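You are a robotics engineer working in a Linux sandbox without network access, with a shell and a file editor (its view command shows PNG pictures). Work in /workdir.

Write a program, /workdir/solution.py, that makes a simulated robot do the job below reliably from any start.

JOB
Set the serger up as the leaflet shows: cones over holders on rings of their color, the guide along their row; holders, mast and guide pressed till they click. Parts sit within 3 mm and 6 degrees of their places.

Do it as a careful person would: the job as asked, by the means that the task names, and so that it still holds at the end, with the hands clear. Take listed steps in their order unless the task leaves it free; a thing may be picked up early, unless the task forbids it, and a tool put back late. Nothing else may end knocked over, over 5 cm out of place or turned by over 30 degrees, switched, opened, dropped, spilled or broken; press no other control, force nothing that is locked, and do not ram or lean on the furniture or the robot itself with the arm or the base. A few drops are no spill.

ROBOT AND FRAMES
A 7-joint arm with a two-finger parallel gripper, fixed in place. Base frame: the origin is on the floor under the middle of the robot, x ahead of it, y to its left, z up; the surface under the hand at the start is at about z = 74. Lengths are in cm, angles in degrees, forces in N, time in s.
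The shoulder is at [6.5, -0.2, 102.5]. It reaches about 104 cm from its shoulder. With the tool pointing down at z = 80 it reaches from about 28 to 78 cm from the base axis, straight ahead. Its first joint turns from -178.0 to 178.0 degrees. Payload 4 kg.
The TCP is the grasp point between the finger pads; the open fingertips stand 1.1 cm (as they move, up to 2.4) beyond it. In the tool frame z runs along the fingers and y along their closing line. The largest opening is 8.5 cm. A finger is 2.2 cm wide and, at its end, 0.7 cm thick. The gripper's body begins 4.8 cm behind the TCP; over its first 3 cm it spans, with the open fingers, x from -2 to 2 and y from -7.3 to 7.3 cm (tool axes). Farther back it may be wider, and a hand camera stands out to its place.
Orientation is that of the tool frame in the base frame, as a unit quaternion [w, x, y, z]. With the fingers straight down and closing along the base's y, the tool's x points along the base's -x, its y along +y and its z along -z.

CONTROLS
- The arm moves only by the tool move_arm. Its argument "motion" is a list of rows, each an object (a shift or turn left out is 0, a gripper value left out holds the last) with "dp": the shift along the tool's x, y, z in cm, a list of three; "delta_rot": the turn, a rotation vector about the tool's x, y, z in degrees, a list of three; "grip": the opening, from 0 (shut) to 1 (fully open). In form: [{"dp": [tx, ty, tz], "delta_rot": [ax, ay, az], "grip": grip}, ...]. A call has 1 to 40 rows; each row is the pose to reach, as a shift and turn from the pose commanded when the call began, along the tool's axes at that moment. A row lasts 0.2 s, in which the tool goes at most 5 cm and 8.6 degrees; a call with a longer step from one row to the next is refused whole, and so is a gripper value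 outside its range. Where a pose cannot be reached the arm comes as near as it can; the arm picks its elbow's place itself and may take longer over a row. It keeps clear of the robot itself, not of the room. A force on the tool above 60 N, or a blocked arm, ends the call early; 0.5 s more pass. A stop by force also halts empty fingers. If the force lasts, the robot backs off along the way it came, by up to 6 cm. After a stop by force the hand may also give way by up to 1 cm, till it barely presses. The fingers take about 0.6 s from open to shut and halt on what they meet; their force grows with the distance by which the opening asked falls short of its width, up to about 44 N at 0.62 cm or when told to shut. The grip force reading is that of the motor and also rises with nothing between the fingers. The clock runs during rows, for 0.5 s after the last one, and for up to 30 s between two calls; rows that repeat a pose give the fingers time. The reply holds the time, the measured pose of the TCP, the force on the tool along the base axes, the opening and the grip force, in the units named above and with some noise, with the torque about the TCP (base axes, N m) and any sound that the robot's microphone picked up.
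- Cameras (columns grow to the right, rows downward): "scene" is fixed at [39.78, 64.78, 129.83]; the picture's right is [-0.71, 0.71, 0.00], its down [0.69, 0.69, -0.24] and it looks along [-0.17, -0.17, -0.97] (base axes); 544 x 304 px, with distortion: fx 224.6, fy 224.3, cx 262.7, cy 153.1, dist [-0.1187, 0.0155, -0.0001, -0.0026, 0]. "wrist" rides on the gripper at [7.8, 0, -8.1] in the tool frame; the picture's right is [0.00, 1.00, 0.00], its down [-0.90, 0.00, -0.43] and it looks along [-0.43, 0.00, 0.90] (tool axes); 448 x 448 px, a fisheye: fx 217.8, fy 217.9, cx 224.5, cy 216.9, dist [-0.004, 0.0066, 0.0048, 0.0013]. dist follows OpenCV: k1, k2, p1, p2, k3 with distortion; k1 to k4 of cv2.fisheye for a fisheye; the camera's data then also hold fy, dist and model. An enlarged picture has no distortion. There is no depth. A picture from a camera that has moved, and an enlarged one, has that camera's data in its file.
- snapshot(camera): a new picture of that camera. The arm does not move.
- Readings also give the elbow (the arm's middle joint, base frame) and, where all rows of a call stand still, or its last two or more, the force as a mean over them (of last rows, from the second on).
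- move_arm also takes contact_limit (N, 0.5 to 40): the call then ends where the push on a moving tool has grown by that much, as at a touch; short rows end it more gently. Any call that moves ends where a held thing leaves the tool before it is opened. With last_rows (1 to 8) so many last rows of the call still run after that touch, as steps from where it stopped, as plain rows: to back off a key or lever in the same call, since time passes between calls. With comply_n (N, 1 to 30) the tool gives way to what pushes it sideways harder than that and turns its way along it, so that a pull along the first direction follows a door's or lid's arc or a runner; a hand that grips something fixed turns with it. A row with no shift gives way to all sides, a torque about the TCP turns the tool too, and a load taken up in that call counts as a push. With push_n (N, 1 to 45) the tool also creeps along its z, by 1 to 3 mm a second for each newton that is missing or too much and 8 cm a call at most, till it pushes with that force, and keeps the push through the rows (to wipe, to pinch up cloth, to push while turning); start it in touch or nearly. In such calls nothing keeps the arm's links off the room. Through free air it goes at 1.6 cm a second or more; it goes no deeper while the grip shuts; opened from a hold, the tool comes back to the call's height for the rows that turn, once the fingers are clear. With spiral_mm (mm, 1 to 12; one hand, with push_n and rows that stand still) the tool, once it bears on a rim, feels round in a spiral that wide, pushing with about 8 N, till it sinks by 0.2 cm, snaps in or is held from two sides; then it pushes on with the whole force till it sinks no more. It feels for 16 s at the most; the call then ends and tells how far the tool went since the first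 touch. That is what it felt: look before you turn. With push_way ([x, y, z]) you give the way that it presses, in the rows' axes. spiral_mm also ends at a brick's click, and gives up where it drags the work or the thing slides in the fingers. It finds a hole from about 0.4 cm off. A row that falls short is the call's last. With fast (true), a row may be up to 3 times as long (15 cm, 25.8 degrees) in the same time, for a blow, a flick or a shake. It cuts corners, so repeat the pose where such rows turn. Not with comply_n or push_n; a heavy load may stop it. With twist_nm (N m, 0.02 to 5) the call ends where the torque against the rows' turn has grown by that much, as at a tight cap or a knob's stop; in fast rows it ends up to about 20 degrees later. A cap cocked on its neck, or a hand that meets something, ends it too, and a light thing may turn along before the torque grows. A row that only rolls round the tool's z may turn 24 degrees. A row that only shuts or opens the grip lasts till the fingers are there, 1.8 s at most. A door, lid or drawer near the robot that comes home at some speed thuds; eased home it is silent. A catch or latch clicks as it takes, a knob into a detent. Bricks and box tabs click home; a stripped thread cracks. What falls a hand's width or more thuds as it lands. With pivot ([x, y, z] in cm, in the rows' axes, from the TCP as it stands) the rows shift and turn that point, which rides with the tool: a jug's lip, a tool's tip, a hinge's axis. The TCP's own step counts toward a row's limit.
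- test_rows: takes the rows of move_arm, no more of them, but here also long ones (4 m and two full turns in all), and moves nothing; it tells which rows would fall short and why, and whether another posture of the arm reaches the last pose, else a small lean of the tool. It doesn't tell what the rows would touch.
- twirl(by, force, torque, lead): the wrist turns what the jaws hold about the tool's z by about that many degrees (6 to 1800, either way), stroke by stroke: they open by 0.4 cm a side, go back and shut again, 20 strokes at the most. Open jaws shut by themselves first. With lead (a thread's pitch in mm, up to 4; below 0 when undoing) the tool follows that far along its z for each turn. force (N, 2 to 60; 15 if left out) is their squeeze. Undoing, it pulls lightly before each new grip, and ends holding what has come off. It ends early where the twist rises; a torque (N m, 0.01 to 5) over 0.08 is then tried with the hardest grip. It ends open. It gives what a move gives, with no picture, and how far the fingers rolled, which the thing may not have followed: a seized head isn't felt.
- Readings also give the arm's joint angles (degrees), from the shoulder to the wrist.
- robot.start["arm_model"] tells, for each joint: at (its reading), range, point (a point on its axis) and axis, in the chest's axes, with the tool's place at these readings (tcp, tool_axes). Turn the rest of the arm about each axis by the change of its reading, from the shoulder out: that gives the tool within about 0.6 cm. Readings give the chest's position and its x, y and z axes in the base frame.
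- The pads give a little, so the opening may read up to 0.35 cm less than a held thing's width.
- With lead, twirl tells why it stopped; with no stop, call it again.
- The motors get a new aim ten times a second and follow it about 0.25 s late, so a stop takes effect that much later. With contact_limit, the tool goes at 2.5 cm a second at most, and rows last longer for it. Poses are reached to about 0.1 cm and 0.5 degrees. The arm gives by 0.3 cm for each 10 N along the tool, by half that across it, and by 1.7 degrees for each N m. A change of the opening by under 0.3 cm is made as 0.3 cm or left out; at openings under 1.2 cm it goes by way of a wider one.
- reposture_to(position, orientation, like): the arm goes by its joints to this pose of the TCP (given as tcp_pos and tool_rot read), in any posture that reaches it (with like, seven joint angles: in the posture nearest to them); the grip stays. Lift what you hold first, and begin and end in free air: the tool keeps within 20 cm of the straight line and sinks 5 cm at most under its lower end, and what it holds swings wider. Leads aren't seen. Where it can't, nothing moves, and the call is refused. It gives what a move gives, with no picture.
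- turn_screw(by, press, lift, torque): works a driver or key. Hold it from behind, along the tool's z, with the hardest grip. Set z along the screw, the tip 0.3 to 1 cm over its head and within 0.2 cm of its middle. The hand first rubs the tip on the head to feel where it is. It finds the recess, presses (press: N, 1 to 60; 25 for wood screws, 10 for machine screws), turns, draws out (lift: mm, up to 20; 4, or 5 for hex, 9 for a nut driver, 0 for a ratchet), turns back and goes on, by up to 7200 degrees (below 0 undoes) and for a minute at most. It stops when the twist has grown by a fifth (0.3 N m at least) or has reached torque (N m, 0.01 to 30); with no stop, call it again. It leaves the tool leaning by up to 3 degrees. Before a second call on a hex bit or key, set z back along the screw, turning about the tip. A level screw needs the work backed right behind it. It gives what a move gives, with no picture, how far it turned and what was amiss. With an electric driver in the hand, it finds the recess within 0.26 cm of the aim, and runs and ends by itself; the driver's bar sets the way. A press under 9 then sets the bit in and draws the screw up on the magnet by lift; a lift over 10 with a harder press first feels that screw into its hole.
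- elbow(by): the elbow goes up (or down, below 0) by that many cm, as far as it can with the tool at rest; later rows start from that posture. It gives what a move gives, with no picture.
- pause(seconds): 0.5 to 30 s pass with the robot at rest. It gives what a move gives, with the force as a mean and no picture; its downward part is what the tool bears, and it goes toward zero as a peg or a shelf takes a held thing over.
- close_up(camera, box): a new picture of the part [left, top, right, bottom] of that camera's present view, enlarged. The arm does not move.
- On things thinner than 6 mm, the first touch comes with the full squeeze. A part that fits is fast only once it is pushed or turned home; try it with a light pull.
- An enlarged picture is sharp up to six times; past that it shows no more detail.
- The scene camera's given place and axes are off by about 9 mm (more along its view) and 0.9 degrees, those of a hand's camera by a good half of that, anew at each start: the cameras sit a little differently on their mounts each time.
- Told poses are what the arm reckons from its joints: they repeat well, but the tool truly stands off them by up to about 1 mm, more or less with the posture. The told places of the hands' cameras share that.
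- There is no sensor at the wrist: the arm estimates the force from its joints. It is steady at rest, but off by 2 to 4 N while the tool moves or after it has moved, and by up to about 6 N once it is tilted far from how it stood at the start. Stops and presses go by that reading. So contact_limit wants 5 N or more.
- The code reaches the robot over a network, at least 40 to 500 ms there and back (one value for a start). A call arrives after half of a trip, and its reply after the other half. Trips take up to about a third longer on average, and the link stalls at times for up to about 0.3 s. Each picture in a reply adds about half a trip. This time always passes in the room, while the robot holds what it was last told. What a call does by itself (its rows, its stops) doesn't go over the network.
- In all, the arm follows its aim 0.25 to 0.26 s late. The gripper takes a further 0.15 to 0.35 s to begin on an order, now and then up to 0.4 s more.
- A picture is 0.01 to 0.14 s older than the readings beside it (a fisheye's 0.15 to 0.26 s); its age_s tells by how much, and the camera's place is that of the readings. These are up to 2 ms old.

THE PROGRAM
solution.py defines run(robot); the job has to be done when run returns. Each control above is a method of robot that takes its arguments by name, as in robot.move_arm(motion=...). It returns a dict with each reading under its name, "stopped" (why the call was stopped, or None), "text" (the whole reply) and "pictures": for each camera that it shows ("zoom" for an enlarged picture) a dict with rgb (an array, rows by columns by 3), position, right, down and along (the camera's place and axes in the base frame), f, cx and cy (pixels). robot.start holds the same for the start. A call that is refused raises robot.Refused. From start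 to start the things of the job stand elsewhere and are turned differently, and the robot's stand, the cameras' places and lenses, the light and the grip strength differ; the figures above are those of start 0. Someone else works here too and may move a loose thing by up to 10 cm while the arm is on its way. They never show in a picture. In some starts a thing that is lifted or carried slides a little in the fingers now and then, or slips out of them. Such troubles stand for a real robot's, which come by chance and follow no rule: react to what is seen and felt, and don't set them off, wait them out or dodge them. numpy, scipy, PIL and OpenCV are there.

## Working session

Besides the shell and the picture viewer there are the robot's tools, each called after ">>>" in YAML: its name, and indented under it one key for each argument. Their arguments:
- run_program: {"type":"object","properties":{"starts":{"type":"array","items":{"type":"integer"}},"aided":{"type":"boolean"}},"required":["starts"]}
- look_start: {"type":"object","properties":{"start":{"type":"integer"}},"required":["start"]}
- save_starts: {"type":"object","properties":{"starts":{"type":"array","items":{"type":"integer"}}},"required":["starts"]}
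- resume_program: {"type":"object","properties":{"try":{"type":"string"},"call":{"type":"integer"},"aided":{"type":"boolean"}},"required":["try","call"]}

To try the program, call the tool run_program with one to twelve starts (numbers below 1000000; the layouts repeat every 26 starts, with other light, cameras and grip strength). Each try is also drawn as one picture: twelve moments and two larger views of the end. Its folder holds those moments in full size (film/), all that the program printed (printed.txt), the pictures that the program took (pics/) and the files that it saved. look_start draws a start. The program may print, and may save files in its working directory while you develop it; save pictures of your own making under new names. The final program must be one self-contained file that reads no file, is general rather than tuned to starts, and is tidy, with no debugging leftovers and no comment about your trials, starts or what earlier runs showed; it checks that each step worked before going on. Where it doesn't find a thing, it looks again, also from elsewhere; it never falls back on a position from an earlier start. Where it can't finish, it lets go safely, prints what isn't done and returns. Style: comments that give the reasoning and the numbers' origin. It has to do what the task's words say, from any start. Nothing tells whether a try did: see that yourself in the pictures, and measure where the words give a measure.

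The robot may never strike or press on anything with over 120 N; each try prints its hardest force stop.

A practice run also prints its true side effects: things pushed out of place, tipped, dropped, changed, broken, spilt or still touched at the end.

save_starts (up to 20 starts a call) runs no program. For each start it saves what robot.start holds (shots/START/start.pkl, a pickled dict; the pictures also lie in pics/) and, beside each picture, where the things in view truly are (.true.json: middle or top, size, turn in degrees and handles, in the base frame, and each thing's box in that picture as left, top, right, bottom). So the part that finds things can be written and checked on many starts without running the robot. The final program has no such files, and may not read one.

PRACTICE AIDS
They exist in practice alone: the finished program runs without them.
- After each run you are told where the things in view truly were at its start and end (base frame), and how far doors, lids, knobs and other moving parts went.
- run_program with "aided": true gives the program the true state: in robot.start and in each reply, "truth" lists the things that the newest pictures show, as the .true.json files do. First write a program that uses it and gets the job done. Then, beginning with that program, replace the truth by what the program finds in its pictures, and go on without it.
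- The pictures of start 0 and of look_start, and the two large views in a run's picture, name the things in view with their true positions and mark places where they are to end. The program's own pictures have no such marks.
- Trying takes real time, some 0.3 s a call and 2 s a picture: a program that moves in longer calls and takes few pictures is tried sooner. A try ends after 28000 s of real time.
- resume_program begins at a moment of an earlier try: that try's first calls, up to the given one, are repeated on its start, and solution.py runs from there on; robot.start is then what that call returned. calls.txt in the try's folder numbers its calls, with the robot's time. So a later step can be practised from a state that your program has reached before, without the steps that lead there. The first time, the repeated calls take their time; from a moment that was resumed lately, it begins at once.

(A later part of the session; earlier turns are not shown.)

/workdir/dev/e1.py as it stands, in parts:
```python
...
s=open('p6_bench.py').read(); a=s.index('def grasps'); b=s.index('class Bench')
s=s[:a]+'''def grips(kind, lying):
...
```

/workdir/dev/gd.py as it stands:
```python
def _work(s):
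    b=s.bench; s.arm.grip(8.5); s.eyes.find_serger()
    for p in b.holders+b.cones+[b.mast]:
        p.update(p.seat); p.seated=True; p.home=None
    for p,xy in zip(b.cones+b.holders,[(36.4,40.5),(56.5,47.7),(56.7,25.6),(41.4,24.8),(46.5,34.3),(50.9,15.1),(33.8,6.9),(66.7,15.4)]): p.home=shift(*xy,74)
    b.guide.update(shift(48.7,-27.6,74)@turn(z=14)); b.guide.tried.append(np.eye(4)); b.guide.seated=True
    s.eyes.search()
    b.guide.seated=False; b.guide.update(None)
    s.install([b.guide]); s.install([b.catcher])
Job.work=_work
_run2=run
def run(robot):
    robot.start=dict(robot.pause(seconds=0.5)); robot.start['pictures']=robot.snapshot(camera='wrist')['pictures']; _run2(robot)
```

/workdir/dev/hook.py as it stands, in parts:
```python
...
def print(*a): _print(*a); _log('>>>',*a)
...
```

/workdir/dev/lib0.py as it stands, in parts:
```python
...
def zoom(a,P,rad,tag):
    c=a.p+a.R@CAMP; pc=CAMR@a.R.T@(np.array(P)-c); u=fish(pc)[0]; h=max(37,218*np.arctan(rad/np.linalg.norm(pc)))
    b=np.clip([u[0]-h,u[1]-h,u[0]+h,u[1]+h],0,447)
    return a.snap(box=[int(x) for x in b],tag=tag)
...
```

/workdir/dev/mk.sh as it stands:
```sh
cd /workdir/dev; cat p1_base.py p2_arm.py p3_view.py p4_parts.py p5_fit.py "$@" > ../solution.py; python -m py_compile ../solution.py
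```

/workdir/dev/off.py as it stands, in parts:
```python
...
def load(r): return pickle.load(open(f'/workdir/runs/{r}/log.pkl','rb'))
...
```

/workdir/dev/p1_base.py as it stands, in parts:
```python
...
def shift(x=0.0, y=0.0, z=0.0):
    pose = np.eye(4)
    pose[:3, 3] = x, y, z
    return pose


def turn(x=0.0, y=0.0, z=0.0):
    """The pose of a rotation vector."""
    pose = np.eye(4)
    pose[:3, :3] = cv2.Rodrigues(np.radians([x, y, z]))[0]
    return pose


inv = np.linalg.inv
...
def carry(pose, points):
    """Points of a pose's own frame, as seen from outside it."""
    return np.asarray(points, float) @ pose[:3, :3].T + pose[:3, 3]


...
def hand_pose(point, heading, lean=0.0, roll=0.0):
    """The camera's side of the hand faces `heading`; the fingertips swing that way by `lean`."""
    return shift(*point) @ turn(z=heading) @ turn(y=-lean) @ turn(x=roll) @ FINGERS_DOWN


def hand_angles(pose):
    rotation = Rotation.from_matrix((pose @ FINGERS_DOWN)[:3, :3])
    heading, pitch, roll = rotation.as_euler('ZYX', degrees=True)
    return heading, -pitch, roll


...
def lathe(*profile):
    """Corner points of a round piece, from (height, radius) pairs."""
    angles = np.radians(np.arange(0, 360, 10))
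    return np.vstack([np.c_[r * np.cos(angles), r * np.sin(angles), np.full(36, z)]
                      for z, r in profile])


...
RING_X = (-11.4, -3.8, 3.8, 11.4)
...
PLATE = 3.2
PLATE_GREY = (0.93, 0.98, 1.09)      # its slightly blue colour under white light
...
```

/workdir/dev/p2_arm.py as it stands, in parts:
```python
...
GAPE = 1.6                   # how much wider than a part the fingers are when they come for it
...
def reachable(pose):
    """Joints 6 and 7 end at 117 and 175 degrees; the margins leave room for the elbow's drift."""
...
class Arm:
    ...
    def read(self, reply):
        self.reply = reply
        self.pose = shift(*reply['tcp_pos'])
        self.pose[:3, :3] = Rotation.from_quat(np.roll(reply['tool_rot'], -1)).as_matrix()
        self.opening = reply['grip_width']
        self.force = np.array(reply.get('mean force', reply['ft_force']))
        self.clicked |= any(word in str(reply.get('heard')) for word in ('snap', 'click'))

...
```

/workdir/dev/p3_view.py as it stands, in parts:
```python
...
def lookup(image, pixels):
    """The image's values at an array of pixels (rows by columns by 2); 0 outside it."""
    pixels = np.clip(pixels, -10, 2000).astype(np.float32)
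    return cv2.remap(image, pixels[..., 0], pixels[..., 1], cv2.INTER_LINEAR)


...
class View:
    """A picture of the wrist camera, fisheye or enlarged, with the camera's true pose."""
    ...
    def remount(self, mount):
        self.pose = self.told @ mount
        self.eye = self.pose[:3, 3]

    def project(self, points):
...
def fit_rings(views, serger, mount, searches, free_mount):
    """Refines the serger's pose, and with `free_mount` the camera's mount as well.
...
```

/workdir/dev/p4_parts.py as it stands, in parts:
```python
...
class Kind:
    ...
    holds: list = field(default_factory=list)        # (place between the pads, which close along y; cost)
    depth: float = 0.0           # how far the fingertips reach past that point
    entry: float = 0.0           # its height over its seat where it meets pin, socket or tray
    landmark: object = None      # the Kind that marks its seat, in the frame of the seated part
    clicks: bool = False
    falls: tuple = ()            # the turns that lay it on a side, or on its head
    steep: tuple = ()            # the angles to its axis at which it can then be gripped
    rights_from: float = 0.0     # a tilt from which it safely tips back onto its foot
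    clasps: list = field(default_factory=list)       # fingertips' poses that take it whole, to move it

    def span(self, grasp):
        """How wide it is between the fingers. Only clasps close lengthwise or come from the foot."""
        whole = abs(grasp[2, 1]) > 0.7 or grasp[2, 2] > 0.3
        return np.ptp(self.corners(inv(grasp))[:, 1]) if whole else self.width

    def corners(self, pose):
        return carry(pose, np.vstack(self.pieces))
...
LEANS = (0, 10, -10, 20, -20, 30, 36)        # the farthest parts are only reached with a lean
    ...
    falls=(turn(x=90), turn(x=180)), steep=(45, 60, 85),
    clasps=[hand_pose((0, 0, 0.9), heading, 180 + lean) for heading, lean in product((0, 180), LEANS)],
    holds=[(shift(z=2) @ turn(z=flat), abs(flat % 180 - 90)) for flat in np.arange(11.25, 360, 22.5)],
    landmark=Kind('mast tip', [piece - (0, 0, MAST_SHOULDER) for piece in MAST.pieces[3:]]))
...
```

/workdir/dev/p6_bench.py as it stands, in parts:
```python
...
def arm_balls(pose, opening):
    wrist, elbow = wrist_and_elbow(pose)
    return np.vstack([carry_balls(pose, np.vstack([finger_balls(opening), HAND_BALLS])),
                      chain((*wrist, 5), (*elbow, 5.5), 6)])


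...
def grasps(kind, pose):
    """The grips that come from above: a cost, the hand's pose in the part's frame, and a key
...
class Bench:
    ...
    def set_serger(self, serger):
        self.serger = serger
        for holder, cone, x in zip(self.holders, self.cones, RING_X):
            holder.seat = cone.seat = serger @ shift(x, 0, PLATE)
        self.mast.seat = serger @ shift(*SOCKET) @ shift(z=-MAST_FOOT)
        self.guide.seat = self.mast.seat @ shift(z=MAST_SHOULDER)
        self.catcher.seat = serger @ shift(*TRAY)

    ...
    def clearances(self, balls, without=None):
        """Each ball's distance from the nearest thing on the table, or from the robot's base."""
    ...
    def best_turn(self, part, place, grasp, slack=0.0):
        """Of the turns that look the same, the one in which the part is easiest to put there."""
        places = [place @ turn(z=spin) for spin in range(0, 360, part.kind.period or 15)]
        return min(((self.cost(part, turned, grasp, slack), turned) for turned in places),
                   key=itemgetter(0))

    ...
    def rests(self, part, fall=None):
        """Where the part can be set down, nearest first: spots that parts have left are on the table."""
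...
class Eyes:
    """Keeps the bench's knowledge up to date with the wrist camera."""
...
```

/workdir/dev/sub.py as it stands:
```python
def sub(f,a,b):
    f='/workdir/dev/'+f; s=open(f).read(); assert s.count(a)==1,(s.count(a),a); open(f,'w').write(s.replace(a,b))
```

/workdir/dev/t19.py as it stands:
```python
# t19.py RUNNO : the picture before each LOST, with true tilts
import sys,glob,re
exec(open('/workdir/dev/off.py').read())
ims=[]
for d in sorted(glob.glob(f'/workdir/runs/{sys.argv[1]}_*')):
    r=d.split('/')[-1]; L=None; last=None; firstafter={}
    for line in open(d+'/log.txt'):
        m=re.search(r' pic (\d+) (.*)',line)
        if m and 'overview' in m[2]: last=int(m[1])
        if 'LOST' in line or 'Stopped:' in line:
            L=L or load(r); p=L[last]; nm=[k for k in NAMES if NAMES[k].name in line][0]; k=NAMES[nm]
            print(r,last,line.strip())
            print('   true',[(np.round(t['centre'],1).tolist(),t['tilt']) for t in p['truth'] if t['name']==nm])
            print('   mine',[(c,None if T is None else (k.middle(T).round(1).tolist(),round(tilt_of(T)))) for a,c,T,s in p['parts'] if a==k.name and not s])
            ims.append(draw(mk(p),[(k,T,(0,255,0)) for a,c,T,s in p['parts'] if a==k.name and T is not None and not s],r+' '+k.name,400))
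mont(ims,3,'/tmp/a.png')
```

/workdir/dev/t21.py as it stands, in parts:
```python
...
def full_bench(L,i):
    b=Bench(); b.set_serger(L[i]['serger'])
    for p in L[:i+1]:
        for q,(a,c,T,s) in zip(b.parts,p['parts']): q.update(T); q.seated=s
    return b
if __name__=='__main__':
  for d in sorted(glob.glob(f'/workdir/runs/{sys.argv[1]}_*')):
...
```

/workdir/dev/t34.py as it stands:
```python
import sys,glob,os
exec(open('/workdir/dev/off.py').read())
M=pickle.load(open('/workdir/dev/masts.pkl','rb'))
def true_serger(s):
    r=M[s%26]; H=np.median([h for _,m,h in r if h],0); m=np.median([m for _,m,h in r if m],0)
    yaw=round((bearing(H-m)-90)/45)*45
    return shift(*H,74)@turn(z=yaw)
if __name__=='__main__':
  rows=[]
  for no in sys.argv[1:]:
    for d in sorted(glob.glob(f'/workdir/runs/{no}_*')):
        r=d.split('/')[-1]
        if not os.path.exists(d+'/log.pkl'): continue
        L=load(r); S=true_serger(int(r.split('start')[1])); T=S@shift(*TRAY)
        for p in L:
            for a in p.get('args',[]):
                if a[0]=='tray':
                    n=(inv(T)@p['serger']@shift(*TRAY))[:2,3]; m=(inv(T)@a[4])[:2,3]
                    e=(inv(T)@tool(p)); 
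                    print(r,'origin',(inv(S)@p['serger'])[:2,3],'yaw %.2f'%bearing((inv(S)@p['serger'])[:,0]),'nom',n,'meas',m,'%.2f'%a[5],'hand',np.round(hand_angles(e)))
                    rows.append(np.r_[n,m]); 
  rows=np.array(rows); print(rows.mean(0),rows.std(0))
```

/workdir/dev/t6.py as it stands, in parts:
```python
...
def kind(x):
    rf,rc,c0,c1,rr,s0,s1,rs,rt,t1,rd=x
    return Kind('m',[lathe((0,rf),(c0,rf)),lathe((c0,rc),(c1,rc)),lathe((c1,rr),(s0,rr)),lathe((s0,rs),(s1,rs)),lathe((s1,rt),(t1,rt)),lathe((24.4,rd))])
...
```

```bash
cd /workdir/dev; cat > t38.py <<'E'
import sys,glob,json
exec(open('/workdir/dev/t34.py').read().split("if __name")[0])
run=sys.argv[1]
fs=sorted(glob.glob(f'/workdir/runs/{run}/pics/*zoom.png'))[:4]
vs=[]
for f in fs:
    j=json.load(open(f[:-3]+'json')); j['rgb']=cv2.imread(f)[...,::-1]; vs.append(View(j,np.eye(4)))
S,m,n=fit_rings(vs,true_serger(int(run.split('start')[1])),np.eye(4),(1.0,0.6,0.35),True)
plate = carry(S, [lathe((PLATE, 1.9)) + (x, 0, 0) for x in RING_X])
grey = np.median([lookup(v.rgb, v.project(plate)) for v in vs], axis=(0, 1, 2))
print(n,S[:3,3],file=sys.stderr)
print(f'''
def _fs(s):
    s.bench.set_serger(np.array({S.tolist()})); s.mount=np.array({m.tolist()}); s.lens.remount(s.mount); s.cast=np.array({(grey/grey.mean()/PLATE_GREY).tolist()})
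Eyes.find_serger=_fs''')
E
python t38.py 067_start155 > cal.py; sh mk.sh p6_bench.py p7_job.py hook.py gd.py cal.py
```

```text
1132 [51.2   6.03 74.  ]
```

>>> resume_program:
  try: "067_start155"
  call: 421
  aided: true

```text
start 155: the program ran to its end; ended at 904 s after 49 calls; force stops 0; side effects: none; picture: runs/070_start155/film.png
truly, at the start (base frame, cm): serger cone middle [36.4, 40.5, 79.6], turned 64.0 degrees; serger cone middle [56.5, 47.7, 79.6], turned -56.0 degrees; serger cone middle [56.7, 25.6, 79.6], turned 177.0 degrees; serger cone middle [41.4, 24.8, 79.6], turned 68.0 degrees; trim catcher middle [57.9, -38.9, 76.5], turned -115.0 degrees; cone holder middle [46.5, 34.3, 76.0], turned -41.0 degrees; cone holder middle [50.9, 15.1, 76.0], turned -47.0 degrees; cone holder middle [33.8, 6.9, 76.0], turned 76.0 degrees; cone holder middle [66.7, 15.4, 76.0], turned -175.0 degrees; thread mast middle [68.1, 35.4, 87.0], turned -72.0 degrees; thread guide middle [48.7, -27.6, 75.2], turned 14.0 degrees
truly, at the end (base frame, cm): serger cone middle [40.0, 6.0, 82.8], turned 19.0 degrees; serger cone middle [47.6, 6.0, 82.8], turned -73.0 degrees; serger cone middle [55.2, 6.0, 82.8], turned -169.0 degrees; serger cone middle [62.8, 6.0, 82.8], turned 82.0 degrees; trim catcher middle [57.9, -38.9, 76.5], turned -115.0 degrees; thread mast middle [51.3, 1.3, 89.8], turned 0.0 degrees; thread guide middle [46.2, -21.7, 76.2], turned 0.0 degrees
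guide: there is no room for the hand
guide: there is no room for the hand
guide: there is no room for the hand
guide: there is no room for the hand
guide: there is no room for the hand
guide: there is no room for the hand
guide: there is no room for the hand
guide: there is no room for the hand
guide: there is no room for the hand
guide: there is no room for the hand
guide: there is no room for the hand
Stopped: the guide could not be seated.
Not in place: trim catcher, guide
```

```bash
cd /workdir/dev; grep "fit guide" ../runs/070_start155/log.txt | sort -k3 -r | cut -c1-170 | awk 'NR<=40' | awk '{print}' | cut -c1-150 | head -40; cat > t39.py <<'E'
import sys
sys.argv=['x','049']
exec(open('t21.py').read().split("if __name__")[0])
L=load('070_start155'); b=full_bench(L,len(L)-1); q=b.guide
for p,xy in zip(b.cones+b.holders,[(36.4,40.5),(56.5,47.7),(56.7,25.6),(41.4,24.8),(46.5,34.3),(50.9,15.1),(33.8,6.9),(66.7,15.4)]): p.home=shift(*xy,74)
print(np.round(inv(b.serger)@q.pose,2))
R=b.rests(q,turn(x=140)); print(len(R))
for cost,g,like in grasps(q.kind,q.pose):
    c=b.cost(q,q.pose,g,slack=0.3,slanted=True)
    pose=q.pose@g
    r=reachable(pose)
    balls=arm_balls(pose,q.kind.span(g)+GAPE)
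    room=[float(round(b.clearances(balls+(0,0,z,0),q).min(),1)) for z in range(0,27,3)]
    print(round(cost),'%.1f'%q.kind.span(g),np.round(g[:3,3],1),np.round(hand_angles(pose)),r,c,room,[round(min(b.best_turn(q,x,g)[0],9999)) for x in R[:10]])
E
python t39.py
```

```text
     fit guide 0.85 at [ -4.97 -27.73   3.43] tilt 179.8 moved [ 1.17  0.73 -4.67] [ 0.2 -0.  -0.6] truth off [-0.04  0.02  0.03] tilt 180
     fit guide 0.85 at [ -4.96 -27.73   3.39] tilt 179.8 moved [ 0.04 -0.01 -2.21] [ 0.  -0.2 -0.7] truth off [-0.03  0.01 -0.  ] tilt 180
     fit guide 0.85 at [ -4.96 -27.73   3.38] tilt 179.8 moved [ 0.44  0.39 -2.22] [ 0.  -0.2 -0.7] truth off [-0.03  0.01 -0.01] tilt 180
     fit guide 0.85 at [ -4.96 -27.73   3.38] tilt 179.6 moved [-4.84  0.15  0.98] [-0.3 -0.2 -0.7] truth off [-0.03  0.01 -0.02] tilt 180
     fit guide 0.85 at [ -4.96 -27.73   3.36] tilt 179.8 moved [-0.13 -0.03  0.96] [ 0.  -0.2 -0.7] truth off [-0.03  0.01 -0.04] tilt 180
     fit guide 0.85 at [ -4.96 -27.73   3.35] tilt 179.8 moved [-0.32  0.37  0.95] [ 0.  -0.2 -0.6] truth off [-0.03  0.01 -0.04] tilt 180
     fit guide 0.85 at [ -4.95 -27.74   3.43] tilt 179.8 moved [ 0.42 -0.39 -2.17] [ 0.2  0.  -0.6] truth off [-0.03  0.01  0.04] tilt 180
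     fit guide 0.85 at [ -4.95 -27.74   3.39] tilt 179.9 moved [ 0.05 -0.02 -2.21] [ 0.  -0.1 -0.7] truth off [-0.02  0.01 -0.01] tilt 180
     fit guide 0.85 at [ -4.95 -27.73   3.4 ] tilt 179.9 moved [ 0.42 -0.38 -2.2 ] [ 0.1 -0.1 -0.6] truth off [-0.03  0.02  0.01] tilt 180
     fit guide 0.85 at [ -4.95 -27.73   3.39] tilt 179.6 moved [ 0.73 -0.93 -4.71] [ 0.4 -0.1 -0.7] truth off [-0.02  0.02 -0.01] tilt 180
     fit guide 0.85 at [ -4.95 -27.73   3.38] tilt 179.9 moved [-0.13 -0.02  0.98] [ 0.  -0.1 -0.6] truth off [-0.02  0.02 -0.02] tilt 180
     fit guide 0.85 at [ -4.95 -27.73   3.38] tilt 179.6 moved [-0.    0.01 -0.01] [-0.  0.  0.] truth off [-0.03  0.02 -0.01] tilt 180
     fit guide 0.85 at [ -4.95 -27.73   3.37] tilt 179.9 moved [-0.31  0.36  0.97] [ 0.  -0.1 -0.7] truth off [-0.03  0.01 -0.02] tilt 180
     fit guide 0.85 at [ -4.95 -27.73   3.36] tilt 179.9 moved [-0.24 -0.14  0.96] [ 0.1 -0.1 -0.6] truth off [-0.03  0.02 -0.03] tilt 180
     fit guide 0.84 at [ -4.96 -27.73   3.4 ] tilt 179.7 moved [ 0.44  0.39 -2.2 ] [-0.3 -0.1 -0.6] truth off [-0.03  0.01  0.  ] tilt 180
     fit guide 0.84 at [ -4.95 -27.73   3.41] tilt 178.8 moved [ 1.19  0.72 -4.69] [ 1.2  0.  -0.6] truth off [-0.03  0.04  0.01] tilt 180
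     fit guide 0.84 at [ -4.95 -27.72   3.38] tilt 180.0 moved [-0.23 -0.14  0.98] [ 0.  -0.  -0.6] truth off [-0.02  0.02 -0.02] tilt 180
     fit guide 0.84 at [ -4.94 -27.74   3.38] tilt 179.9 moved [-4.82  0.14  0.98] [ 0.   0.1 -0.7] truth off [-0.02  0.01 -0.01] tilt 180
     fit guide 0.78 at [ -4.95 -27.69   3.55] tilt 174.1 moved [ 0.73 -0.89 -4.55] [-5.5  2.1 -0.6] truth off [-0.07 -0.06  0.16] tilt 180
     fit guide 0.67 at [ -4.82 -27.74   2.58] tilt 3.0 moved [ 1.23  0.51 -3.13] [-1.4  2.7 -0.6] truth off [0.16 0.03 1.58] tilt 180
     fit guide 0.67 at [ -4.81 -27.75   2.58] tilt 2.9 moved [ 0.29  0.02 -0.63] [-1.3  2.6 -0.6] truth off [0.17 0.02 1.57] tilt 180
     fit guide 0.67 at [ -4.81 -27.74   2.57] tilt 2.8 moved [ 1.24  0.51 -3.14] [-1.1  2.6 -0.6] truth off [0.18 0.02 1.56] tilt 180
     fit guide 0.67 at [ -4.81 -27.74   2.56] tilt 2.9 moved [ 0.57 -0.07 -0.65] [-1.4  2.5 -0.6] truth off [0.17 0.03 1.55] tilt 180
     fit guide 0.67 at [ -4.8  -27.75   2.6 ] tilt 3.0 moved [ 0.89 -0.66 -3.11] [-1.1  2.8 -0.6] truth off [0.18 0.02 1.6 ] tilt 180
     fit guide 0.67 at [ -4.79 -27.74   2.56] tilt 2.8 moved [-0.23 -0.09 -3.15] [-0.6  2.8 -0.6] truth off [0.19 0.02 1.56] tilt 180
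     fit guide 0.67 at [ -4.79 -27.74   2.53] tilt 2.6 moved [-0.24 -0.09 -3.18] [-0.5  2.5 -0.5] truth off [0.19 0.02 1.52] tilt 180
     fit guide 0.66 at [ -4.82 -27.75   2.57] tilt 3.1 moved [ 0.29  0.01 -0.64] [-1.7  2.5 -0.6] truth off [0.16 0.02 1.56] tilt 180
     fit guide 0.66 at [ -4.82 -27.75   2.56] tilt 3.0 moved [ 0.57 -0.08 -0.65] [-1.6  2.5 -0.6] truth off [0.16 0.03 1.56] tilt 180
     fit guide 0.66 at [ -4.81 -27.75   2.58] tilt 3.0 moved [ 0.88 -0.66 -3.13] [-1.6  2.6 -0.6] truth off [0.17 0.02 1.58] tilt 180
     fit guide 0.66 at [ -4.81 -27.75   2.56] tilt 3.0 moved [ 0.59  0.17 -0.65] [-1.8  2.5 -0.6] truth off [0.17 0.03 1.55] tilt 180
     fit guide 0.66 at [ -4.81 -27.75   2.56] tilt 2.9 moved [ 0.59  0.17 -0.65] [-1.5  2.5 -0.6] truth off [0.17 0.02 1.55] tilt 180
     fit guide 0.63 at [ -4.86 -27.72   1.39] tilt 3.2 moved [-0.19 -0.3   1.38] [ 0.2 -3.2 -0.6] truth off [-0.    0.02  0.39] tilt 180
     fit guide 0.63 at [ -4.86 -27.71   1.42] tilt 3.3 moved [-0.13  0.71  1.41] [ 0.4 -3.3 -0.7] truth off [0.   0.02 0.41] tilt 180
     fit guide 0.63 at [ -4.86 -27.69   1.42] tilt 3.2 moved [-0.2  -0.27  1.41] [ 0.9 -3.1 -0.8] truth off [-0.    0.03  0.41] tilt 180
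     fit guide 0.63 at [ -4.85 -27.73   1.37] tilt 3.4 moved [-0.12  0.69  1.36] [ 0.1 -3.4 -0.6] truth off [0.   0.01 0.36] tilt 180
     fit guide 0.57 at [ -4.9  -27.38   2.51] tilt 95.5 moved [-0.26  0.44  1.42] [ 5.5  0.1 -0.8] truth off [ 0.01 -0.83  0.19] tilt 180
     fit guide 0.57 at [ -4.89 -27.35   2.55] tilt 93.3 moved [ 0.32 -0.13 -1.74] [ 3.3  0.4 -0.9] truth off [ 0.02 -0.8   0.28] tilt 180
     fit guide 0.57 at [ -4.84 -27.33   2.59] tilt 91.1 moved [ 0.35 -0.28 -1.7 ] [ 1.1  1.2 -0.8] truth off [ 0.07 -0.78  0.36] tilt 180
     fit guide 0.56 at [ -4.89 -27.36   2.58] tilt 95.1 moved [ 0.38  0.13 -1.71] [ 5.1  0.5 -0.9] truth off [ 0.02 -0.81  0.27] tilt 180
     fit guide 0.55 at [ -4.67 -27.26   3.25] tilt 89.8 moved [-0.43 -0.2  -3.54] [-0.2 -0.7 -0.5] truth off [ 0.25 -0.71  1.05] tilt 180
[[ -1.     0.01   0.    -4.95]
 [  0.01   1.     0.01 -27.73]
 [ -0.     0.01  -1.     3.38]
 [  0.     0.     0.     1.  ]]
56
604 2.2 [ 0.  -0.  -1.5] [-1.  0.  0.] True inf [-1.0, -0.5, -1.1, -1.1, -0.8, 0.1, 1.9, 2.9, 4.9] [9999, 26, 25, 9999, 26, 26, 9999, 27, 25, 9999]
604 2.2 [ 0.4 -0.  -1.5] [-1. 10.  0.] True inf [-0.8, 0.1, -1.1, -1.1, -0.8, -0.0, 1.9, 2.8, 4.8] [9999, 27, 26, 9999, 27, 27, 9999, 28, 26, 9999]
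604 2.2 [-0.4 -0.  -1.5] [ -1. -10.   0.] True inf [-1.0, -0.8, -1.1, -1.1, -0.8, -0.0, 1.9, 2.8, 4.8] [9999, 28, 27, 9999, 28, 28, 9999, 29, 27, 9999]
604 2.2 [ 0.8 -0.  -1.4] [-1. 20.  0.] False inf [-0.8, 0.3, -0.8, -1.1, -0.8, -0.2, 1.9, 2.7, 4.7] [9999, 9999, 9999, 9999, 9999, 9999, 9999, 9999, 9999, 9999]
604 2.2 [-0.8 -0.  -1.4] [ -0. -20.   0.] True inf [-1.0, -0.8, -0.8, -1.1, -0.8, -0.2, 1.9, 2.7, 4.8] [9999, 9999, 9999, 9999, 9999, 9999, 9999, 9999, 9999, 9999]
604 2.2 [ 1.2 -0.  -1.2] [-1. 30.  0.] False inf [-0.9, 0.1, -0.1, -1.1, -1.1, -0.3, 1.8, 2.6, 4.7] [9999, 9999, 9999, 9999, 9999, 9999, 9999, 9999, 9999, 9999]Traceback (most recent call last):
  File "/workdir/dev/t39.py", line 12, in <module>
    balls=arm_balls(pose,q.kind.span(g)+GAPE)
  File "<string>", line 13, in arm_balls
TypeError: cannot unpack non-iterable NoneType object
```

```bash
cd /workdir/dev; python - <<'E'
from sub import sub
sub('p4_parts.py','''    clasps=[hand_pose((0, 0, 0.9), heading, 180 + lean) for heading, lean in product((0, 180), LEANS)],
''','''    clasps=[hand_pose((x, 0, 0.9), heading, 180 + lean)
            for x, heading, lean in product((0, 4, -4, 9, -9), (0, 180), (0, 10, -10))],
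''')
sub('p4_parts.py',"# fingertips' poses that take it whole, to move it","# fingertips' poses that only serve to move it")
E
sh mk.sh p6_bench.py p7_job.py hook.py gd.py cal.py
```

```text
(no output)
```

>>> resume_program:
  try: "067_start155"
  call: 421
  aided: true

```text
start 155: the program ran to its end; ended at 1175 s after 107 calls; force stops 0; side effects: none; picture: runs/071_start155/film.png
truly, at the start (base frame, cm): serger cone middle [36.4, 40.5, 79.6], turned 64.0 degrees; serger cone middle [56.5, 47.7, 79.6], turned -56.0 degrees; serger cone middle [56.7, 25.6, 79.6], turned 177.0 degrees; serger cone middle [41.4, 24.8, 79.6], turned 68.0 degrees; trim catcher middle [57.9, -38.9, 76.5], turned -115.0 degrees; cone holder middle [46.5, 34.3, 76.0], turned -41.0 degrees; cone holder middle [50.9, 15.1, 76.0], turned -47.0 degrees; cone holder middle [33.8, 6.9, 76.0], turned 76.0 degrees; cone holder middle [66.7, 15.4, 76.0], turned -175.0 degrees; thread mast middle [68.1, 35.4, 87.0], turned -72.0 degrees; thread guide middle [48.7, -27.6, 75.2], turned 14.0 degrees
truly, at the end (base frame, cm): serger cone middle [40.0, 6.0, 82.8], turned 19.0 degrees; serger cone middle [47.6, 6.0, 82.8], turned -73.0 degrees; serger cone middle [55.2, 6.0, 82.8], turned -169.0 degrees; serger cone middle [62.8, 6.0, 82.8], turned 82.0 degrees; trim catcher middle [57.9, -38.9, 76.5], turned -115.0 degrees; thread mast middle [51.3, 1.3, 89.8], turned 0.0 degrees; thread guide middle [48.7, -28.2, 75.1], turned -9.0 degrees
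guide: the hand met something on its way down
guide: there is no room for the hand
guide: there is no room for the hand
guide: there is no room for the hand
guide: there is no room for the hand
guide: there is no room for the hand
guide: there is no room for the hand
guide: there is no room for the hand
guide: there is no room for the hand
guide: there is no room for the hand
Stopped: the guide could not be seated.
Not in place: trim catcher, guide
```

```bash
cd /workdir; grep -vE "^     fit guide|scan>" runs/071_start155/log.txt | cut -c1-200 | head -70; grep -B1 -E "pick>grip|no room" runs/071_start155/log.txt | grep "fit guide" | cut -c1-200; python dev/t19.py 071
```

```text
  #1 720s _work>grip p[38.31, -16.82, 110.97] a[-27.4, 14.9, -0.1] F[-0.2, -1.4, -0.3] w8.5 f0 j3=-1  
     fit leaflet 0.88 at [30.25 25.06  0.  ] tilt 0.0 moved [0.3  0.11 0.  ] [ 0.   0.  -0.2] truth off [-7.48 -0.01 -9.38] tilt 0
     fit mast block 0.61 at [16.77 29.43  0.  ] tilt 0.0 moved [-0.1   0.02  0.  ] [ 0.   0.  -2.1] truth off [-0.04  0.02  0.  ] tilt 0
     fit mast block 0.46 at [14.87 28.71  0.  ] tilt 0.0 moved [0.02 0.18 0.  ] [ 0.   0.  -1.9] 
     fit mast block 0.88 at [16.73 29.35  0.  ] tilt 0.0 moved [-0.6   0.11  0.  ] [0. 0. 8.] truth off [-0.08 -0.06  0.  ] tilt 0
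     fit trim catcher 0.89 at [  6.79 -44.91   0.  ] tilt 0.0 moved [-0.13 -0.04  0.  ] [0.  0.  4.6] truth off [-0.03 -0.    0.  ] tilt 0
  #28 854s _work>install>pick>grip p[33.23, -25.25, 111.07] a[-43.0, 15.1, 0.0] F[0.3, -0.3, 0.7] w3.82 f0 j3=3  
  #29 859s _work>install>pick p[36.78, -21.91, 94.22] a[-167.1, 1.6, 0.3] F[0.2, -1.0, 1.1] w3.82 f0 j3=5  
  #30 861s _work>install>pick p[37.17, -21.58, 86.26] a[179.5, 0.2, 0.6] F[1.8, -1.2, -0.8] w3.82 f0 j3=6  
  #31 pic 15 _work>install>pick>overview>look
  #32 pic 16 _work>install>pick>inspect_loose>inspect>look
  #33 864s _work>install>pick>feel p[37.28, -21.63, 81.42] a[179.5, 0.2, 0.6] F[0.8, -1.9, -0.4] w3.82 f0 j3=6 {'contact_limit': 7.0} 
  #34 pic 17 _work>install>pick>overview>look
  #35 pic 18 _work>install>pick>inspect_loose>inspect>look
  #36 866s _work>install>pick>feel p[37.05, -21.71, 79.41] a[179.5, -0.2, 0.1] F[1.8, -3.0, 2.2] w3.82 f0 j3=5 {'contact_limit': 7.0} {'stopped': 'stopped in row 6: TOUCH'}
  #37 868s _work>install>free_the_hand>let_go>grip p[37.05, -21.98, 79.46] a[179.1, -0.5, -0.2] F[-0.2, -9.5, 2.7] w5.07 f0 j3=4  
  #38 870s _work>install>free_the_hand>let_go>go p[37.08, -21.57, 88.39] a[179.3, -0.3, 0.5] F[0.4, -0.5, -2.0] w5.11 f0 j3=8  
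>>> guide: the hand met something on its way down
  #52 983s _work>install>pick>grip p[32.88, -25.36, 110.92] a[-43.4, 14.9, 0.2] F[0.0, -1.1, 0.0] w3.74 f0 j3=8  
  #53 988s _work>install>pick p[36.78, -22.09, 94.22] a[-167.0, 1.5, 0.3] F[0.4, -0.9, -0.5] w3.74 f0 j3=12  
  #54 990s _work>install>pick p[37.19, -21.52, 86.4] a[179.4, -0.1, 0.3] F[0.6, -0.6, 0.0] w3.74 f0 j3=14  
  #55 pic 25 _work>install>pick>overview>look
  #56 pic 26 _work>install>pick>inspect_loose>inspect>look
  #57 993s _work>install>pick>feel p[37.23, -21.61, 81.3] a[179.4, -0.1, 0.3] F[-0.3, -1.6, -0.8] w3.74 f0 j3=11 {'contact_limit': 7.0} 
  #58 pic 27 _work>install>pick>overview>look
  #59 pic 28 _work>install>pick>inspect_loose>inspect>look
  #60 995s _work>install>pick>feel p[37.25, -21.85, 78.91] a[179.4, -0.1, 0.1] F[-0.7, -4.4, 0.9] w3.74 f0 j3=10 {'contact_limit': 7.0} 
  #61 996s _work>install>pick>settle p[37.24, -21.86, 78.99] a[179.2, -0.2, 0.2] F[-0.2, -5.2, 0.5] w3.74 f0 j3=10  
  #62 997s _work>install>pick>settle p[37.23, -21.83, 79.04] a[179.3, -0.3, 0.2] F[0.1, -5.0, 0.8] w3.74 f0 j3=10  
  #63 998s _work>install>pick>settle p[37.21, -21.8, 79.08] a[179.3, -0.3, 0.1] F[-0.7, -5.7, 3.3] w3.74 f0 j3=10  
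  #64 999s _work>install>pick>settle p[37.23, -21.76, 79.11] a[179.3, -0.5, -0.1] F[-1.2, -6.4, 2.5] w3.74 f0 j3=10  
  #65 1000s _work>install>pick>grip p[37.26, -21.45, 78.97] a[179.4, -0.2, 0.5] F[1.0, -1.0, 1.4] w1.4 f38 j3=10  
  #66 1002s _work>install>pick>go p[37.27, -21.54, 84.92] a[179.3, -0.1, 0.6] F[-0.6, -0.1, -1.7] w1.4 f38 j3=14  
  #67 pic 29 _work>install>pick>measure_hold>look
  #68 pic 30 _work>install>pick>measure_hold>look
  #69 1007s _work>install>set_down>carry_over p[39.64, -28.72, 83.14] a[176.2, -0.3, -39.7] F[-0.6, 0.5, -1.5] w1.4 f38 j3=11  
  #70 pic 31 _work>install>set_down>carry_over>measure_hold>look
  #71 pic 32 _work>install>set_down>carry_over>measure_hold>look
  #72 1009s _work>install>set_down>go p[39.63, -28.67, 79.28] a[176.2, -0.2, -40.0] F[-0.7, 0.7, -0.8] w1.4 f38 j3=11  
  #73 1011s _work>install>set_down>lower>feel p[39.62, -28.71, 77.65] a[176.3, -0.8, -40.1] F[-1.8, 0.7, 1.1] w1.4 f39 j3=10 {'contact_limit': 7.0} 
  #74 1013s _work>install>set_down>let_go>grip p[39.6, -28.7, 77.64] a[176.3, -0.8, -40.2] F[-0.6, 0.3, -2.2] w2.69 f0 j3=10  
  #75 1015s _work>install>set_down>let_go>go p[39.48, -30.62, 79.82] a[176.2, -0.4, -40.0] F[-0.8, -0.5, -0.7] w2.69 f0 j3=11  
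  #76 1017s _work>install>set_down>let_go>go p[39.51, -30.7, 88.82] a[176.2, -0.4, -40.0] F[0.1, 0.7, -1.4] w2.69 f0 j3=12  
>>> guide: there is no room for the hand
>>> guide: there is no room for the hand
>>> guide: there is no room for the hand
>>> guide: there is no room for the hand
>>> guide: there is no room for the hand
>>> guide: there is no room for the hand
>>> guide: there is no room for the hand
>>> guide: there is no room for the hand
>>> guide: there is no room for the hand
>>> Stopped: the guide could not be seated.
>>> Not in place: trim catcher, guide
cpu 364
     fit guide 0.87 at [ -4.96 -27.75   3.35] tilt 179.6 moved [-0.  0.  0.] [ 0.   0.1 -0. ] truth off [-0.03 -0.02 -0.04] tilt 180
     fit guide 0.85 at [ -4.96 -27.75   3.35] tilt 179.6 moved [ 0.01 -0.   -0.02] [ 0.  0. -0.] truth off [-0.04 -0.01 -0.05] tilt 180
     fit guide 0.82 at [ -2.67 -35.39   1.35] tilt 89.6 moved [-0.   -0.   -0.01] [ 0. -0. -0.] truth off [-0.08  0.03  0.26] tilt 90
071_start155 46 >>> Stopped: the guide could not be seated.
   true [([48.7, -28.2, 75.1], 90)]
   mine [('white', ([48.5, -28.8, 75.4], 90))]
```

View /tmp/a.png

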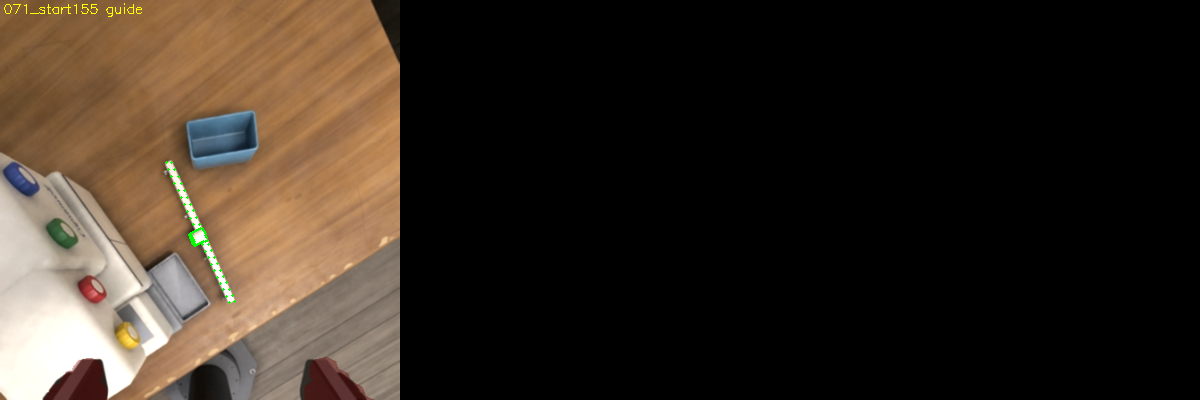

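```bash
cd /workdir/dev; sed -e "s/070_start155/071_start155/; s/turn(x=140)/turn(x=90)/; s/    balls=arm_balls/    if wrist_and_elbow(pose) is None: continue\n    balls=arm_balls/" t39.py > t40.py; python t40.py
```

```text
[[ -0.99   0.05   0.16  -2.67]
 [  0.16  -0.02   0.99 -35.39]
 [  0.05   1.     0.01   1.35]
 [  0.     0.     0.     1.  ]]
55
202 2.1 [0.2 1.  4. ] [ 67. -59. -16.] True inf [-5.7, -5.5, -5.3, -5.4, -4.4, -4.2, -2.4, -2.3, -2.3] [9999, 9999, 9999, 9999, 9999, 9999, 9999, 9999, 9999, 9999]
284 2.1 [-0.2  1.2  4. ] [104. -57.  27.] True inf [-4.8, -4.8, -4.8, -4.7, -4.4, -4.2, -2.5, -2.4, -2.3] [9999, 9999, 9999, 9999, 9999, 9999, 9999, 9999, 9999, 9999]
216 2.1 [0.2 1.1 4. ] [ 70. -53. -14.] True inf [-4.7, -4.7, -4.7, -4.4, -4.3, -2.9, -2.4, -2.3, -1.3] [9999, 9999, 9999, 9999, 9999, 9999, 9999, 9999, 9999, 9999]
298 2.1 [-0.2  1.3  4. ] [ 99. -51.  23.] True inf [-4.8, -4.8, -4.7, -4.5, -4.3, -3.2, -2.4, -2.3, -1.1] [9999, 9999, 9999, 9999, 9999, 9999, 9999, 9999, 9999, 9999]
234 2.1 [0.2 1.3 3.8] [ 73. -44. -11.] True inf [-5.0, -4.7, -4.5, -4.3, -3.3, -2.4, -2.3, -2.1, 0.9] [9999, 9999, 9999, 9999, 9999, 9999, 9999, 9999, 9999, 9999]
316 2.1 [-0.2  1.5  3.8] [ 95. -43.  20.] True inf [-5.0, -4.7, -4.6, -4.3, -3.8, -2.4, -2.3, -2.0, 1.0] [9999, 9999, 9999, 9999, 9999, 9999, 9999, 9999, 9999, 9999]
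234 2.1 [0.2 1.3 3.8] [-107.   44.   11.] False inf [-5.0, -4.7, -4.5, -4.3, -3.3, -1.8, -1.1, 1.1, 3.9] [9999, 9999, 9999, 9999, 9999, 9999, 9999, 9999, 9999, 9999]
316 2.1 [-0.2  1.5  3.8] [-85.  43. -20.] True inf [-5.0, -4.7, -4.6, -4.3, -3.8, -1.8, -1.0, 0.8, 3.7] [9999, 9999, 9999, 9999, 9999, 9999, 9999, 9999, 9999, 9999]
263 2.1 [0.3 1.5 3.5] [ 76. -29.  -9.] True inf [-4.6, -3.8, -2.6, -2.4, -2.4, -2.3, -1.7, 1.3, 4.3] [9999, 9999, 9999, 9999, 9999, 9999, 9999, 9999, 9999, 9999]
342 2.1 [-0.3  1.6  3.5] [ 89. -29.  16.] True inf [-4.7, -4.1, -2.8, -2.4, -2.4, -2.3, -1.7, 1.3, 4.3] [9999, 9999, 9999, 9999, 9999, 9999, 9999, 9999, 9999, 9999]
263 2.1 [0.3 1.5 3.5] [-104.   29.    9.] True inf [-4.6, -3.8, -2.6, -1.8, -1.4, -0.1, 1.4, 4.0, 6.7] [9999, 9999, 9999, 9999, 9999, 9999, 9999, 9999, 9999, 9999]
342 2.1 [-0.3  1.6  3.5] [-91.  29. -16.] True inf [-4.7, -4.1, -2.8, -1.5, -1.1, -0.1, 1.4, 3.7, 6.4] [9999, 9999, 9999, 9999, 9999, 9999, 9999, 9999, 9999, 9999]
338 2.1 [0.3 1.7 2.7] [80. -5. -8.] True inf [-0.3, -0.8, -1.4, -1.4, -0.0, 1.6, 3.9, 6.6, 9.2] [9999, 9999, 9999, 9999, 9999, 9999, 9999, 9999, 9999, 9999]
390 2.1 [-0.3  1.7  2.7] [82. -4. 14.] True inf [-0.0, 0.2, -0.7, -0.8, 0.1, 1.1, 3.5, 6.3, 9.2] [9999, 9999, 9999, 9999, 9999, 9999, 9999, 9999, 9999, 9999]
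338 2.1 [0.3 1.7 2.7] [-100.    5.    8.] True 16.90219411721828 [1.3, 2.2, 2.8, 2.8, 3.3, 4.9, 6.6, 8.5, 9.2] [9999, 9999, 9999, 9999, 9999, 9999, 9999, 9999, 9999, 9999]
390 2.1 [-0.3  1.7  2.7] [-98.   4. -14.] True 12.116003954348994 [1.5, 2.9, 3.5, 3.6, 4.0, 5.0, 6.5, 8.5, 9.5] [9999, 9999, 9999, 9999, 9999, 9999, 9999, 9999, 9999, 9999]
```

```bash
cd /workdir; ls dev; wc -l dev/p*.py dev/final_v5.py; cat dev/mk.sh; cat dev/t40.py
```

```text
ar.sh
b.sh
cal.py
calib.py
cat.py
cat2.py
cat3.py
cat4.py
cat5.py
cat6.py
cat7.py
cfg.py
cl.sh
ct.py
drop.py
e1.py
ev.py
final_v1.py
final_v2.py
final_v3.py
final_v4.py
final_v5.py
gd.py
geo.py
hook.py
lg.sh
lib0.py
lmont.py
masts.pkl
mk.sh
mont.py
off.py
ov.py
p1_base.py
p2_arm.py
p3_view.py
p4_parts.py
p5_fit.py
p6_bench.py
p7_job.py
p7_job_v4.bak
play.py
pm.py
res.py
sh.py
sl.py
sl2.py
st.py
sub.py
t1.py
t10.py
t11.py
t12.py
t13.py
t14.py
t15.py
t16.py
t17.py
t18.py
t19.py
t2.py
t20.py
t21.py
t22.py
t23.py
t24.py
t3.py
t30.py
t31.py
t32.py
t33.py
t34.py
t35.py
t36.py
t37.py
t38.py
t39.py
t4.py
t40.py
t5.py
t6.py
t7.py
t8.py
t9.py
x2.py
x3.py
x4.py
x5.py
x_collect.py
x_job.py
x_sh.py
x_sh2.py
x_tw.py
   163 dev/p1_base.py
   165 dev/p2_arm.py
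   136 dev/p3_view.py
   148 dev/p4_parts.py
   173 dev/p5_fit.py
   460 dev/p6_bench.py
   286 dev/p7_job.py
    12 dev/play.py
    12 dev/pm.py
  1517 dev/final_v5.py
  3072 total
cd /workdir/dev; cat p1_base.py p2_arm.py p3_view.py p4_parts.py p5_fit.py "$@" > ../solution.py; python -m py_compile ../solution.py
import sys
sys.argv=['x','049']
exec(open('t21.py').read().split("if __name__")[0])
L=load('071_start155'); b=full_bench(L,len(L)-1); q=b.guide
for p,xy in zip(b.cones+b.holders,[(36.4,40.5),(56.5,47.7),(56.7,25.6),(41.4,24.8),(46.5,34.3),(50.9,15.1),(33.8,6.9),(66.7,15.4)]): p.home=shift(*xy,74)
print(np.round(inv(b.serger)@q.pose,2))
R=b.rests(q,turn(x=90)); print(len(R))
for cost,g,like in grasps(q.kind,q.pose):
    c=b.cost(q,q.pose,g,slack=0.3,slanted=True)
    pose=q.pose@g
    r=reachable(pose)
    if wrist_and_elbow(pose) is None: continue
    balls=arm_balls(pose,q.kind.span(g)+GAPE)
    room=[float(round(b.clearances(balls+(0,0,z,0),q).min(),1)) for z in range(0,27,3)]
    print(round(cost),'%.1f'%q.kind.span(g),np.round(g[:3,3],1),np.round(hand_angles(pose)),r,c,room,[round(min(b.best_turn(q,x,g)[0],9999)) for x in R[:10]])
```

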